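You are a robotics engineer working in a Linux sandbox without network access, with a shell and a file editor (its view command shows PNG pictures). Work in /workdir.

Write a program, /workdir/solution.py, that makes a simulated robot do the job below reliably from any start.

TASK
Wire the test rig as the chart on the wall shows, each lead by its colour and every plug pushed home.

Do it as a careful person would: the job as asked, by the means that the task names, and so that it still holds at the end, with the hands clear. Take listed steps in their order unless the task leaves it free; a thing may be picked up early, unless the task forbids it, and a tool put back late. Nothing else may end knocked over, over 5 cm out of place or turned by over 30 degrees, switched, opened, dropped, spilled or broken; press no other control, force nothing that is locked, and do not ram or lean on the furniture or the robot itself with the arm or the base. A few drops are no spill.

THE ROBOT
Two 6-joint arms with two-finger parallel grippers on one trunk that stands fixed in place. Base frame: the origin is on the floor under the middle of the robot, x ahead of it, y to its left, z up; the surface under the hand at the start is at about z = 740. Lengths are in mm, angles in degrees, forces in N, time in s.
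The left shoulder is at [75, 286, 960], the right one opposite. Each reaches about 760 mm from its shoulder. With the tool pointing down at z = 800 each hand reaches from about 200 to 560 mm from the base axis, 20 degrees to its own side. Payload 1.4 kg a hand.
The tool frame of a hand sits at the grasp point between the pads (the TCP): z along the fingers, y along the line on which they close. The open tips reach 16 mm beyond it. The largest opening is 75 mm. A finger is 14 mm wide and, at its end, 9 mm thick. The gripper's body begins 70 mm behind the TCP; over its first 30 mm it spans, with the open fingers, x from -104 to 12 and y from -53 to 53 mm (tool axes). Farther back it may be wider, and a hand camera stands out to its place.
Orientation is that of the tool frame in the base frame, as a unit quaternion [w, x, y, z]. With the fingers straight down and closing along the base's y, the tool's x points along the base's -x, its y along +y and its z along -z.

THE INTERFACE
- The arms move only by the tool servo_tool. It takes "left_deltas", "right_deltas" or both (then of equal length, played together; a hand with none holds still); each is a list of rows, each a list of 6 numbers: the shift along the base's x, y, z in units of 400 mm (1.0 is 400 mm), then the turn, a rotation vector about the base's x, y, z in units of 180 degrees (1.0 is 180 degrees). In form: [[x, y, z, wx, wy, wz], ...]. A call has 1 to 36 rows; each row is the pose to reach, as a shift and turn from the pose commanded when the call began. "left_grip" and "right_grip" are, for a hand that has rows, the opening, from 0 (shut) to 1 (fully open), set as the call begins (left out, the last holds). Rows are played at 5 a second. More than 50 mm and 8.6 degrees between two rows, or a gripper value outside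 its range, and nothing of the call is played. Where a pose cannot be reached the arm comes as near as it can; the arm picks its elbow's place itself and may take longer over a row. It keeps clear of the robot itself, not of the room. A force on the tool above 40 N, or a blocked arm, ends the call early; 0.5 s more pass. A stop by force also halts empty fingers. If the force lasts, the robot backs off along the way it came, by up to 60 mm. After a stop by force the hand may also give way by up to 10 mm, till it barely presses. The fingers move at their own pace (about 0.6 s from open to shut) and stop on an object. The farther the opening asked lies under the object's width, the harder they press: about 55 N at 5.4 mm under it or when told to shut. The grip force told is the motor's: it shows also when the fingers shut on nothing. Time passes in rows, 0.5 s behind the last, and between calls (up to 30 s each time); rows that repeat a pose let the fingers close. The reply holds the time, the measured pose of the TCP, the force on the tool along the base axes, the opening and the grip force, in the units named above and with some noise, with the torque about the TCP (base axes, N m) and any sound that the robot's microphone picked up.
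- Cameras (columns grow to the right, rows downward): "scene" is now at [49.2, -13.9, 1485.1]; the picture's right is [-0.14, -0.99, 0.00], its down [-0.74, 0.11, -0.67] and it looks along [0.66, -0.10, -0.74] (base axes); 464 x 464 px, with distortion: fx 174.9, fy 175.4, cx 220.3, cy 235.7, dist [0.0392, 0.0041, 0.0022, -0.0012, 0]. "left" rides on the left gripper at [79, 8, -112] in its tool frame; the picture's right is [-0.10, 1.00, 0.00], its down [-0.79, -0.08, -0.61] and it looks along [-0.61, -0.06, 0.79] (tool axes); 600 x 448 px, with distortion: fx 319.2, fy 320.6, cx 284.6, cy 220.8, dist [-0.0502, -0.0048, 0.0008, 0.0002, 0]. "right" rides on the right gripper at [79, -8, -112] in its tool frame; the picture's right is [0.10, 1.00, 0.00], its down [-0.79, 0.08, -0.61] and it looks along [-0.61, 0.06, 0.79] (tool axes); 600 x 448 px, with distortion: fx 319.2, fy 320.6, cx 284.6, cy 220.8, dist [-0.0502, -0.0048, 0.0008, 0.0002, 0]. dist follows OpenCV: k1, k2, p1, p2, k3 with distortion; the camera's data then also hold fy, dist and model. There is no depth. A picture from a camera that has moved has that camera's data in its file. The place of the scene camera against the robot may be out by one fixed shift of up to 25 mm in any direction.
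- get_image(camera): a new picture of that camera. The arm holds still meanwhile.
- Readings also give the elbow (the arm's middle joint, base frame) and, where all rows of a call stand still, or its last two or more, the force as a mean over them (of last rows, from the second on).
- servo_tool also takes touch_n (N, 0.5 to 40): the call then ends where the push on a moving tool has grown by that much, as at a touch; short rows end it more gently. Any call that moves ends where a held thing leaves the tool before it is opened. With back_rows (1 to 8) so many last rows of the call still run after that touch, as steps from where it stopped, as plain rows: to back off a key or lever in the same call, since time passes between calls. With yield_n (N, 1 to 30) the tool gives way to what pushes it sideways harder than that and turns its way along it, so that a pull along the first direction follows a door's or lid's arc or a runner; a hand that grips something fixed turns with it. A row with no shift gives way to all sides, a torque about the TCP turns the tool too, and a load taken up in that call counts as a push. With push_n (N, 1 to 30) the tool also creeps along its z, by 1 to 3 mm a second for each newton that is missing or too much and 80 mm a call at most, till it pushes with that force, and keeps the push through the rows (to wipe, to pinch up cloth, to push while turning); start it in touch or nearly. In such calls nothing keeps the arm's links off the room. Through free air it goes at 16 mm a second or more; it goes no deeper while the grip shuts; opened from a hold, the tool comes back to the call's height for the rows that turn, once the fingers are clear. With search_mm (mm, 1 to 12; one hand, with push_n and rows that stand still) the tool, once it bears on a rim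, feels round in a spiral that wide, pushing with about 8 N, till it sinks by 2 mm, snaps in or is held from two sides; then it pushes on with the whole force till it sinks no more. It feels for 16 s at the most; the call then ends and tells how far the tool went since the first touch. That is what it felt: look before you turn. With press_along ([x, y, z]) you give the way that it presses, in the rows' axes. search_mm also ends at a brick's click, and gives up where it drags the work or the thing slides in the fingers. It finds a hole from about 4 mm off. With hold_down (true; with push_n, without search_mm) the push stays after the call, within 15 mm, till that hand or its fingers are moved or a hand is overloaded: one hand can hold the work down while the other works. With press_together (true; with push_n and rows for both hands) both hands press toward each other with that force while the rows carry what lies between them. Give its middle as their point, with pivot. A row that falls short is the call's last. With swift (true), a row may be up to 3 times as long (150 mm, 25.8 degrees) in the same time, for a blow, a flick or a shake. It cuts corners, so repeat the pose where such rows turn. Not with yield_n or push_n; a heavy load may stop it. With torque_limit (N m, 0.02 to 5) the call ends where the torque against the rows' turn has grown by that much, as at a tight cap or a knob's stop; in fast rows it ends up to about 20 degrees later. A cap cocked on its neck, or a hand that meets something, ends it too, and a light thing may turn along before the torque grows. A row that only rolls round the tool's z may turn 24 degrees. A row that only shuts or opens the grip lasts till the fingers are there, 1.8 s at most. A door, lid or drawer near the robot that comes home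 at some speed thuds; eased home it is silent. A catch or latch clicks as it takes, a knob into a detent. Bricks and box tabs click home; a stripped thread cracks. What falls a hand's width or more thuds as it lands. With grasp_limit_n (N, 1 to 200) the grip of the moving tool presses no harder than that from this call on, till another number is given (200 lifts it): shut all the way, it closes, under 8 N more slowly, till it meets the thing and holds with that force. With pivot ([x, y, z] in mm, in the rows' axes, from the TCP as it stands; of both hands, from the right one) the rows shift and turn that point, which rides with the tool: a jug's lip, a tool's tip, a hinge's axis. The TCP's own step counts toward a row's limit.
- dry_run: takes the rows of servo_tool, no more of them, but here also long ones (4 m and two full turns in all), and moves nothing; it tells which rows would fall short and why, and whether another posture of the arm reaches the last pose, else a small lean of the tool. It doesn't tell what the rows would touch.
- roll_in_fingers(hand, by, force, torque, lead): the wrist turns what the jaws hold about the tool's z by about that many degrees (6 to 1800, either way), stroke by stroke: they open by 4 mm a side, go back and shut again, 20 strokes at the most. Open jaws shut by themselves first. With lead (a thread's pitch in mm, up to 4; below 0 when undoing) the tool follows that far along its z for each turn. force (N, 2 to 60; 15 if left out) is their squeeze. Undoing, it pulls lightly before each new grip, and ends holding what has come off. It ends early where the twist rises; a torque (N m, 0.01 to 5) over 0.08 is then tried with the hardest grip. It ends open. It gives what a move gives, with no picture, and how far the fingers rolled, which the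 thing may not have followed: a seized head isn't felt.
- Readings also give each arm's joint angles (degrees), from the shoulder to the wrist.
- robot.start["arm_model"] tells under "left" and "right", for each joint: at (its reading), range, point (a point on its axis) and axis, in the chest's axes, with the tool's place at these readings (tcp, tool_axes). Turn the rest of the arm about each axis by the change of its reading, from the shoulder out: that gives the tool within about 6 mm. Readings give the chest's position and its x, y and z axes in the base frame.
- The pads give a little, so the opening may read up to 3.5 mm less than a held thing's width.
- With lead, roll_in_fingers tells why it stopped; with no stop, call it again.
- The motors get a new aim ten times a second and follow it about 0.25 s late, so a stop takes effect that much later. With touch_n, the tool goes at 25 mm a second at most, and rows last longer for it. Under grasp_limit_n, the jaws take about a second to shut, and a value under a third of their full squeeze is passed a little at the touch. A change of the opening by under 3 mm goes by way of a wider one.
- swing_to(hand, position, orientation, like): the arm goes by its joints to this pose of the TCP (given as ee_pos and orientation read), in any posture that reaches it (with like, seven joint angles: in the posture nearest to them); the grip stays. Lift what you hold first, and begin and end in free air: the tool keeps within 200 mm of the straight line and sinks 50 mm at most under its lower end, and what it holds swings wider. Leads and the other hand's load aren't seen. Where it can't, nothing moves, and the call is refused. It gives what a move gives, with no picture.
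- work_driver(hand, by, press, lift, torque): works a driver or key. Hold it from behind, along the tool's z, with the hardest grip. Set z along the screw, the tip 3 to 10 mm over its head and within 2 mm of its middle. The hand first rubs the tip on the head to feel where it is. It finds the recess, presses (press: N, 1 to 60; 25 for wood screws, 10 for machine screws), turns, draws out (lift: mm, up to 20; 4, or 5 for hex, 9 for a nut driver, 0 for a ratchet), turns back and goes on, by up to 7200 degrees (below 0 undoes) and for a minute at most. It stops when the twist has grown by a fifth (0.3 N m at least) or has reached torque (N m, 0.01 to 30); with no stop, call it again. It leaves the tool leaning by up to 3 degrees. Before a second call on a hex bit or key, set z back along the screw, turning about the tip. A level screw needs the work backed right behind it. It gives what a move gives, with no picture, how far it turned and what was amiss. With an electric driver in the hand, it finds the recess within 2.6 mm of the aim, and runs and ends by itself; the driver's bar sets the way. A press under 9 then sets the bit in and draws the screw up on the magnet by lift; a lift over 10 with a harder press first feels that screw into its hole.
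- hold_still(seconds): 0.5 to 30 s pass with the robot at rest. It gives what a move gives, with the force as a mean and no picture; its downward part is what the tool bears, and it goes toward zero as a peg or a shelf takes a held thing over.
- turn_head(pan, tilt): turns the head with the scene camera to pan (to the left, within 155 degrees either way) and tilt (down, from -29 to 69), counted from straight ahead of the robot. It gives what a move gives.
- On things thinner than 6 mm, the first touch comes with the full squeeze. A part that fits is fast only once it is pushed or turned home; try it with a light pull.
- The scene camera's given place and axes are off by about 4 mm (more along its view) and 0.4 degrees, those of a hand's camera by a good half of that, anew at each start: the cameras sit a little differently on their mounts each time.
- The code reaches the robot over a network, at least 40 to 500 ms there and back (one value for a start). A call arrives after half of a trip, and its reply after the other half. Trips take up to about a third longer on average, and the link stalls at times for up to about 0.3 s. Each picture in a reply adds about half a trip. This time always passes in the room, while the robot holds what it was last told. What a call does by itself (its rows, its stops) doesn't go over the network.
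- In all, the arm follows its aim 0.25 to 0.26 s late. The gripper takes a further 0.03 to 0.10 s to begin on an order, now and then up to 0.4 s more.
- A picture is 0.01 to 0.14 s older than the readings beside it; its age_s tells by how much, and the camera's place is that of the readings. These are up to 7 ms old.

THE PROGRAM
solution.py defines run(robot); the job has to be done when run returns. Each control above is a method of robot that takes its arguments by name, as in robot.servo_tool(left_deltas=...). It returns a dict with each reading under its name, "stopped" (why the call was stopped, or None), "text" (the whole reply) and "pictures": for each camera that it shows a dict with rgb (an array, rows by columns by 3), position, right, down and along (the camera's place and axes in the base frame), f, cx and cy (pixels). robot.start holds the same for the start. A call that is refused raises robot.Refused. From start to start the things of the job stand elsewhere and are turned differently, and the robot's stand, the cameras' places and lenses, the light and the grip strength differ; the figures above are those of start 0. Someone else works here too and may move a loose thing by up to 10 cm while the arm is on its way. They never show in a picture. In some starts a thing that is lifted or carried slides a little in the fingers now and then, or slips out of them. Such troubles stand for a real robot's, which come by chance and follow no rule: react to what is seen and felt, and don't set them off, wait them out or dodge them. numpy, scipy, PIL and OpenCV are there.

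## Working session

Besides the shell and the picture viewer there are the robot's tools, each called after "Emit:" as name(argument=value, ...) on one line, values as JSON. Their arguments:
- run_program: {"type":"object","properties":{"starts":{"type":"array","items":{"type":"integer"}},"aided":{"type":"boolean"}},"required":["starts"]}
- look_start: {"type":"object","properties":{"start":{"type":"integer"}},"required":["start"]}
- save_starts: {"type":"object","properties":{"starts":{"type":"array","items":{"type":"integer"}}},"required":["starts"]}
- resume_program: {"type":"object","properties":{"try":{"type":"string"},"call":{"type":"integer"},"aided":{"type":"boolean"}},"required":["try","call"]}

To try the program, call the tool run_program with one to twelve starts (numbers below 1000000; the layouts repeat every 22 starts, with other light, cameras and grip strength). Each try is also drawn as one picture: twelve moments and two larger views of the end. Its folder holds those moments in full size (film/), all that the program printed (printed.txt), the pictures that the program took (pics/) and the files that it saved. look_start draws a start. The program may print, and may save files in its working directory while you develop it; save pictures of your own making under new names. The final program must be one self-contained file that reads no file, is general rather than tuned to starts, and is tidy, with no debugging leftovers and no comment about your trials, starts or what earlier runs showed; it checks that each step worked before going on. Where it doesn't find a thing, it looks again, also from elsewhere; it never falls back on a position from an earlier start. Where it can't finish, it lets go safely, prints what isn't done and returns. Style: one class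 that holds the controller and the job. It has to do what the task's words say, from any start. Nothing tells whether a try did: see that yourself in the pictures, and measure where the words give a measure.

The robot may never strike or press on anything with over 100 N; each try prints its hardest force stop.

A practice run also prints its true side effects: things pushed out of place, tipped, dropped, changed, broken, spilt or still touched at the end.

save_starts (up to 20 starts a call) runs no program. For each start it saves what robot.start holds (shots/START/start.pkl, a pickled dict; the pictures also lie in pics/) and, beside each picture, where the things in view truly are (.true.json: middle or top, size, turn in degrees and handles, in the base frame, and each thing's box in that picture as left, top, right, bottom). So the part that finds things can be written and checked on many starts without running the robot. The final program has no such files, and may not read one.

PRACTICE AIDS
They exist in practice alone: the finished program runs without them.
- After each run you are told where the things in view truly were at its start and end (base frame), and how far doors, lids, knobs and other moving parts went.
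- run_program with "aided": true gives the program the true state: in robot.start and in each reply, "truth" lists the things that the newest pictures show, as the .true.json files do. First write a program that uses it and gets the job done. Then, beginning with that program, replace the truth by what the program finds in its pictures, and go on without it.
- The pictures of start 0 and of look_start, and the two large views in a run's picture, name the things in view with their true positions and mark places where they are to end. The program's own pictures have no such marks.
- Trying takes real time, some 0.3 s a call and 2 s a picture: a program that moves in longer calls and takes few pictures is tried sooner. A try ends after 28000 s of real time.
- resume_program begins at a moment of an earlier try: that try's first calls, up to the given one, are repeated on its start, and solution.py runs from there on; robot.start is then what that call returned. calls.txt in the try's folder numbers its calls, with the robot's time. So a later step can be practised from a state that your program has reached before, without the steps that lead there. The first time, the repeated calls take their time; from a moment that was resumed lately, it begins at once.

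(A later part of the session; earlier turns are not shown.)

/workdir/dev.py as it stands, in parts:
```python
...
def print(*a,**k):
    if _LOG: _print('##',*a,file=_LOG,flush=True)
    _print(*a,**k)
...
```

```bash
cd /workdir && grep -nE "open\(|imwrite|imread|pickle|truth|# dev|TODO|start [0-9]|run [0-9]|trial|debug|sleep|import " solution.py; python -m pyflakes solution.py 2>&1 | head; grep -nE "^(class|def) " solution.py; grep -n "print(" solution.py; sed -n '1780,1940p' solution.py
```

```text
8:import itertools
9:from collections import Counter
10:from types import SimpleNamespace
12:import cv2
13:import numpy as np
14:from scipy.spatial.transform import Rotation
python3.13: No module named pyflakes
93:class Trouble(Exception):
100:def pose(shift=(0, 0, 0), turn=(0, 0, 0)):
108:def tool_pose(position, yaw=0.0, lean=0.0):
113:def difference(to, start):
119:def carry(frame, points):
124:def rigid(axes, position):
132:def edge(start, end, count, bright=(0, 0, 0)):
139:def ramp(value, low, high):
144:def heading(frame):
149:def lean_of(tool):
157:class RigWiring:
1939:def run(robot):
373:            print("The arm's command could not be reset:", refusal)
1501:                print("While leaning the hand:", trouble)
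1629:                print("While pushing:", trouble)
1689:                print("While looking at %s: %s" % (socket[0], trouble))
1818:            print("While laying a plug down:", trouble)
1825:            print("While taking the hand up:", trouble)
1899:                print("%s plug for %s: %s" % (colour, socket[0], trouble))
1924:            print("Stopped:", trouble)
1930:            print("While parking:", trouble)
1932:            print("Not done: the %s plug is not home in %s" % (colour, socket[0]))
1934:            print("Not done: no lead is wired")
1936:            print("All plugs are home.")
            gap = self.inspect(socket)
        if gap is not None and socket not in self.latched:
            gap = self.push_again(socket, gap)
        if gap is not None and socket in self.latched and gap > HOME_GAP:
            gap = self.push_again(socket, gap)
        if socket in self.latched:
            home = gap is None or gap < MOST_GAP
        else:
            home = gap is not None and gap < HOME_GAP and tries > 2
        if not home:
            if gap is not None and tries % 2:
                self.pull_out(socket, gap)
            raise Trouble("the plug is not home")
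        self.seated[socket] = max(HOME_GAP, (gap or 0.0) + 0.6)

    def put_away(self, arm, socket):
        """Lay the held plug on a free part of the mat, or else right where it is.

        One that has slid goes down tip first, so that the hand's camera stays off the mat.
        """
        now = self.tool(arm) @ arm.held.place
        if now[0, 3] > -50:
            self.back_off(arm, (-25, 0, 0), 40.0)
        pitch = max(lean_of(inverse(arm.held.place)) - 46, 0.0)
        dipped = pose((0, 0, 0.4 * pitch), (0, pitch, 0))
        places = self.resting_places(arm.held.colour, socket)[:40] if socket else []
        hand = dipped @ inverse(arm.held.place)
        free = (place for place in places if self.has_room(arm, place @ hand, 8.0, 12.0))
        here = pose((min(now[0, 3], -90), now[1, 3], REST_Z), (0, 0, heading(now)))
        self.lay_down(arm, next(free, here) @ dipped)

    def recover(self, socket=None):
        """Lay down what the working hand holds, and take the hand up."""
        arm = self.busy
        try:
            if arm and arm.held and arm.opening > 6:
                self.put_away(arm, socket)
        except FAULTS as trouble:
            print("While laying a plug down:", trouble)
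        try:
            if arm:
                if arm.held or arm.opening < 30:
                    self.let_go(arm)
                self.back_off(arm, (0, 0, np.clip(20 - self.tool(arm)[2, 3], 0, 50)))
        except FAULTS as trouble:
            print("While taking the hand up:", trouble)

    def get_arm_ready(self, arm):
        """Measure a hand's camera against its fingers, and then the arm against the rig."""
        side = SIDE[arm.hand]
        for x, y, z, lean in ((-200, 170, 150, 0), (-180, 260, 120, 10), (-150, 100, 120, 10)):
            self.travel(arm, tool_pose((x, y * side, z), 0, lean), opening=FULL_OPENING)
            if self.calibrate_mount(arm, self.look(arm)):
                break
        for x, y, z, lean in ((-150, 40, 150, 40), (-120, 20, 110, 40),
                              (-170, 70, 170, 45), (-110, 0, 90, 35)):
            self.travel(arm, tool_pose((x, y * side, z), 0, lean), opening=0.0)
            if self.find_rig_from_hand(arm, self.look(arm)):
                return
        raise Trouble("the %s hand's camera did not find the hub" % arm.hand)

    def get_ready(self):
        for arm in self.arms.values():
            self.park(arm)
        self.find_rig_from_head()
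        for arm in (self.arms["right"], self.arms["left"]):
            self.get_arm_ready(arm)
            self.study_chart(arm)
            self.survey(arm)
        if not self.leads:
            raise Trouble("the chart could not be read")

    def unfinished(self):
        return [(colour, socket) for colour, sockets in self.leads.items()
                for socket in sockets if socket not in self.seated]

    def shuts_in(self, colour, socket):
        """Whether a lead's second plug would close its loop over a plug of a neighbouring lead."""
        side = np.sign(self.leads[colour][0][1])
        neighbours = [other for other, (device, _) in self.leads.items()
                      if other != colour and device[1] * side > 0]
        return self.mate(colour, socket) in self.seated and any(
            plug.place[0, 3] > -105 and abs(plug.place[1, 3] - socket[1]) < 45
            for other in neighbours for plug in self.loose.get(other, []))

    def rank(self, colour, socket):
        """Sorts the plugs into the order of the work.

        What has failed twice, or would shut a plug in, waits. A lead that lies below the other
        side's sockets goes ahead. The rest goes side by side and lead by lead: upper leads before
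        those that they lie on, and so that no lead comes to hang over loose plugs. Of a lead's
        plugs the one that lies nearer to the rig or to the stand goes first.
        """
        device, port = self.leads[colour]
        low, high = sorted((device[1], port[1]))
        others = [plug.place[:2, 3] for other in self.loose if other != colour for plug in self.loose[other]]
        below = sum(ramp(x, -170, -30) ** 2 for x, y in others if low - 25 < y < high + 25)
        own = self.loose.get(colour, [])
        plug = self.meant_for(own, colour, socket)
        x = plug.place[0, 3] if plug else -150.0
        cramped = max(x + 70, self.base()[0, 3] + STAND[0] + 60 - x, 0.0)
        unwired = {other for other, _ in self.unfinished()}
        covered = any(plug.hemmed > 1.6 * HEMMED and plug.beside in unwired for plug in own)
        side, begun = np.sign(device[1]), bool({device, port} & set(self.seated))
        across = any(plug.place[0, 3] > -65 and plug.place[1, 3] * side < -15 for plug in own)
        return (self.failures[socket] // 2, self.shuts_in(colour, socket), not begun, covered or not across,
                -side, covered, round(below, 1), -np.mean([plug.place[0, 3] for plug in own] or [-400]),
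                -cramped, socket is port)

    def wire(self):
        """Connect plug after plug. What fails is tried again later."""
        while True:
            due = [job for job in self.unfinished() if self.failures[job[1]] < MOST_TRIES]
            if not due:
                return
            colour, socket = min(due, key=lambda job: self.rank(*job))
            try:
                self.connect(colour, socket)
            except FAULTS as trouble:
                print("%s plug for %s: %s" % (colour, socket[0], trouble))
                self.failures[socket] += 1
                self.recover(socket)
            if self.popped:
                self.check_all()

    def check_all(self):
        """Look at all plugs once more, since a later lead may have tugged at an earlier one."""
        wary, self.popped = self.popped, False
        for socket in sorted(self.seated, key=lambda socket: socket[1]):
            gap = self.inspect(socket)
            if wary if gap is None else gap > self.seated[socket]:
                del self.seated[socket]

    def run(self):
        try:
            self.get_ready()
            self.wire()
            for _ in range(3):
                seated = len(self.seated)
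                self.check_all()
                if len(self.seated) == seated and not self.popped:
                    break
                self.wire()
        except (*FAULTS, self.robot.Refused) as trouble:
            print("Stopped:", trouble)
            self.recover()
        try:
            if self.busy:
                self.park(self.busy)
        except FAULTS as trouble:
            print("While parking:", trouble)
        for colour, socket in self.unfinished():
            print("Not done: the %s plug is not home in %s" % (colour, socket[0]))
        if not self.leads:
            print("Not done: no lead is wired")
        elif not self.unfinished():
            print("All plugs are home.")


def run(robot):
    RigWiring(robot).run()
```

View /workdir/runs/052_start2021/film.png

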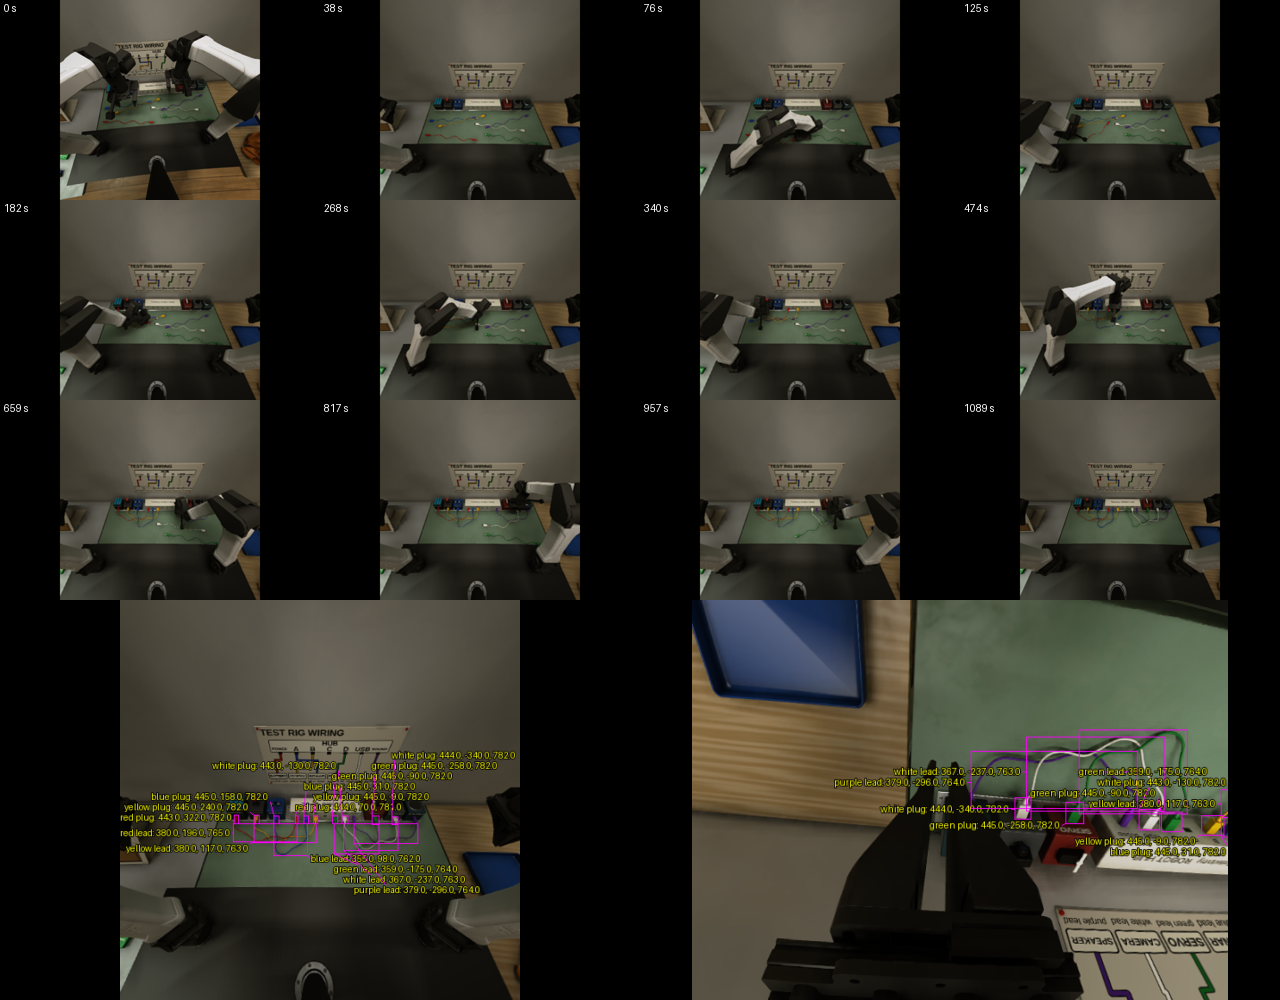

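```bash
cd /workdir && cat runs/051_start2018/printed.txt | cut -c1-200; for d in runs/051_* runs/052_*; do cmp -s $d/solution.py solution.py || echo "differs: $d"; done; python -c "import ast;ast.parse(open('solution.py').read());print('ok')"
```

```text
While leaning the hand: the arm was stopped: stopped in row 6 (right hand): the force on the tool passed its limit at 40 N (the readings are from after the stop); the commanded pose is now the measure
green plug for SERVO: the fingers did not shut on the green plug alone
While leaning the hand: the arm was stopped: stopped in row 6 (right hand): the force on the tool passed its limit at 40 N (the readings are from after the stop); the commanded pose is now the measure
green plug for SERVO: the fingers did not shut on the green plug alone
All plugs are home.
ok
```

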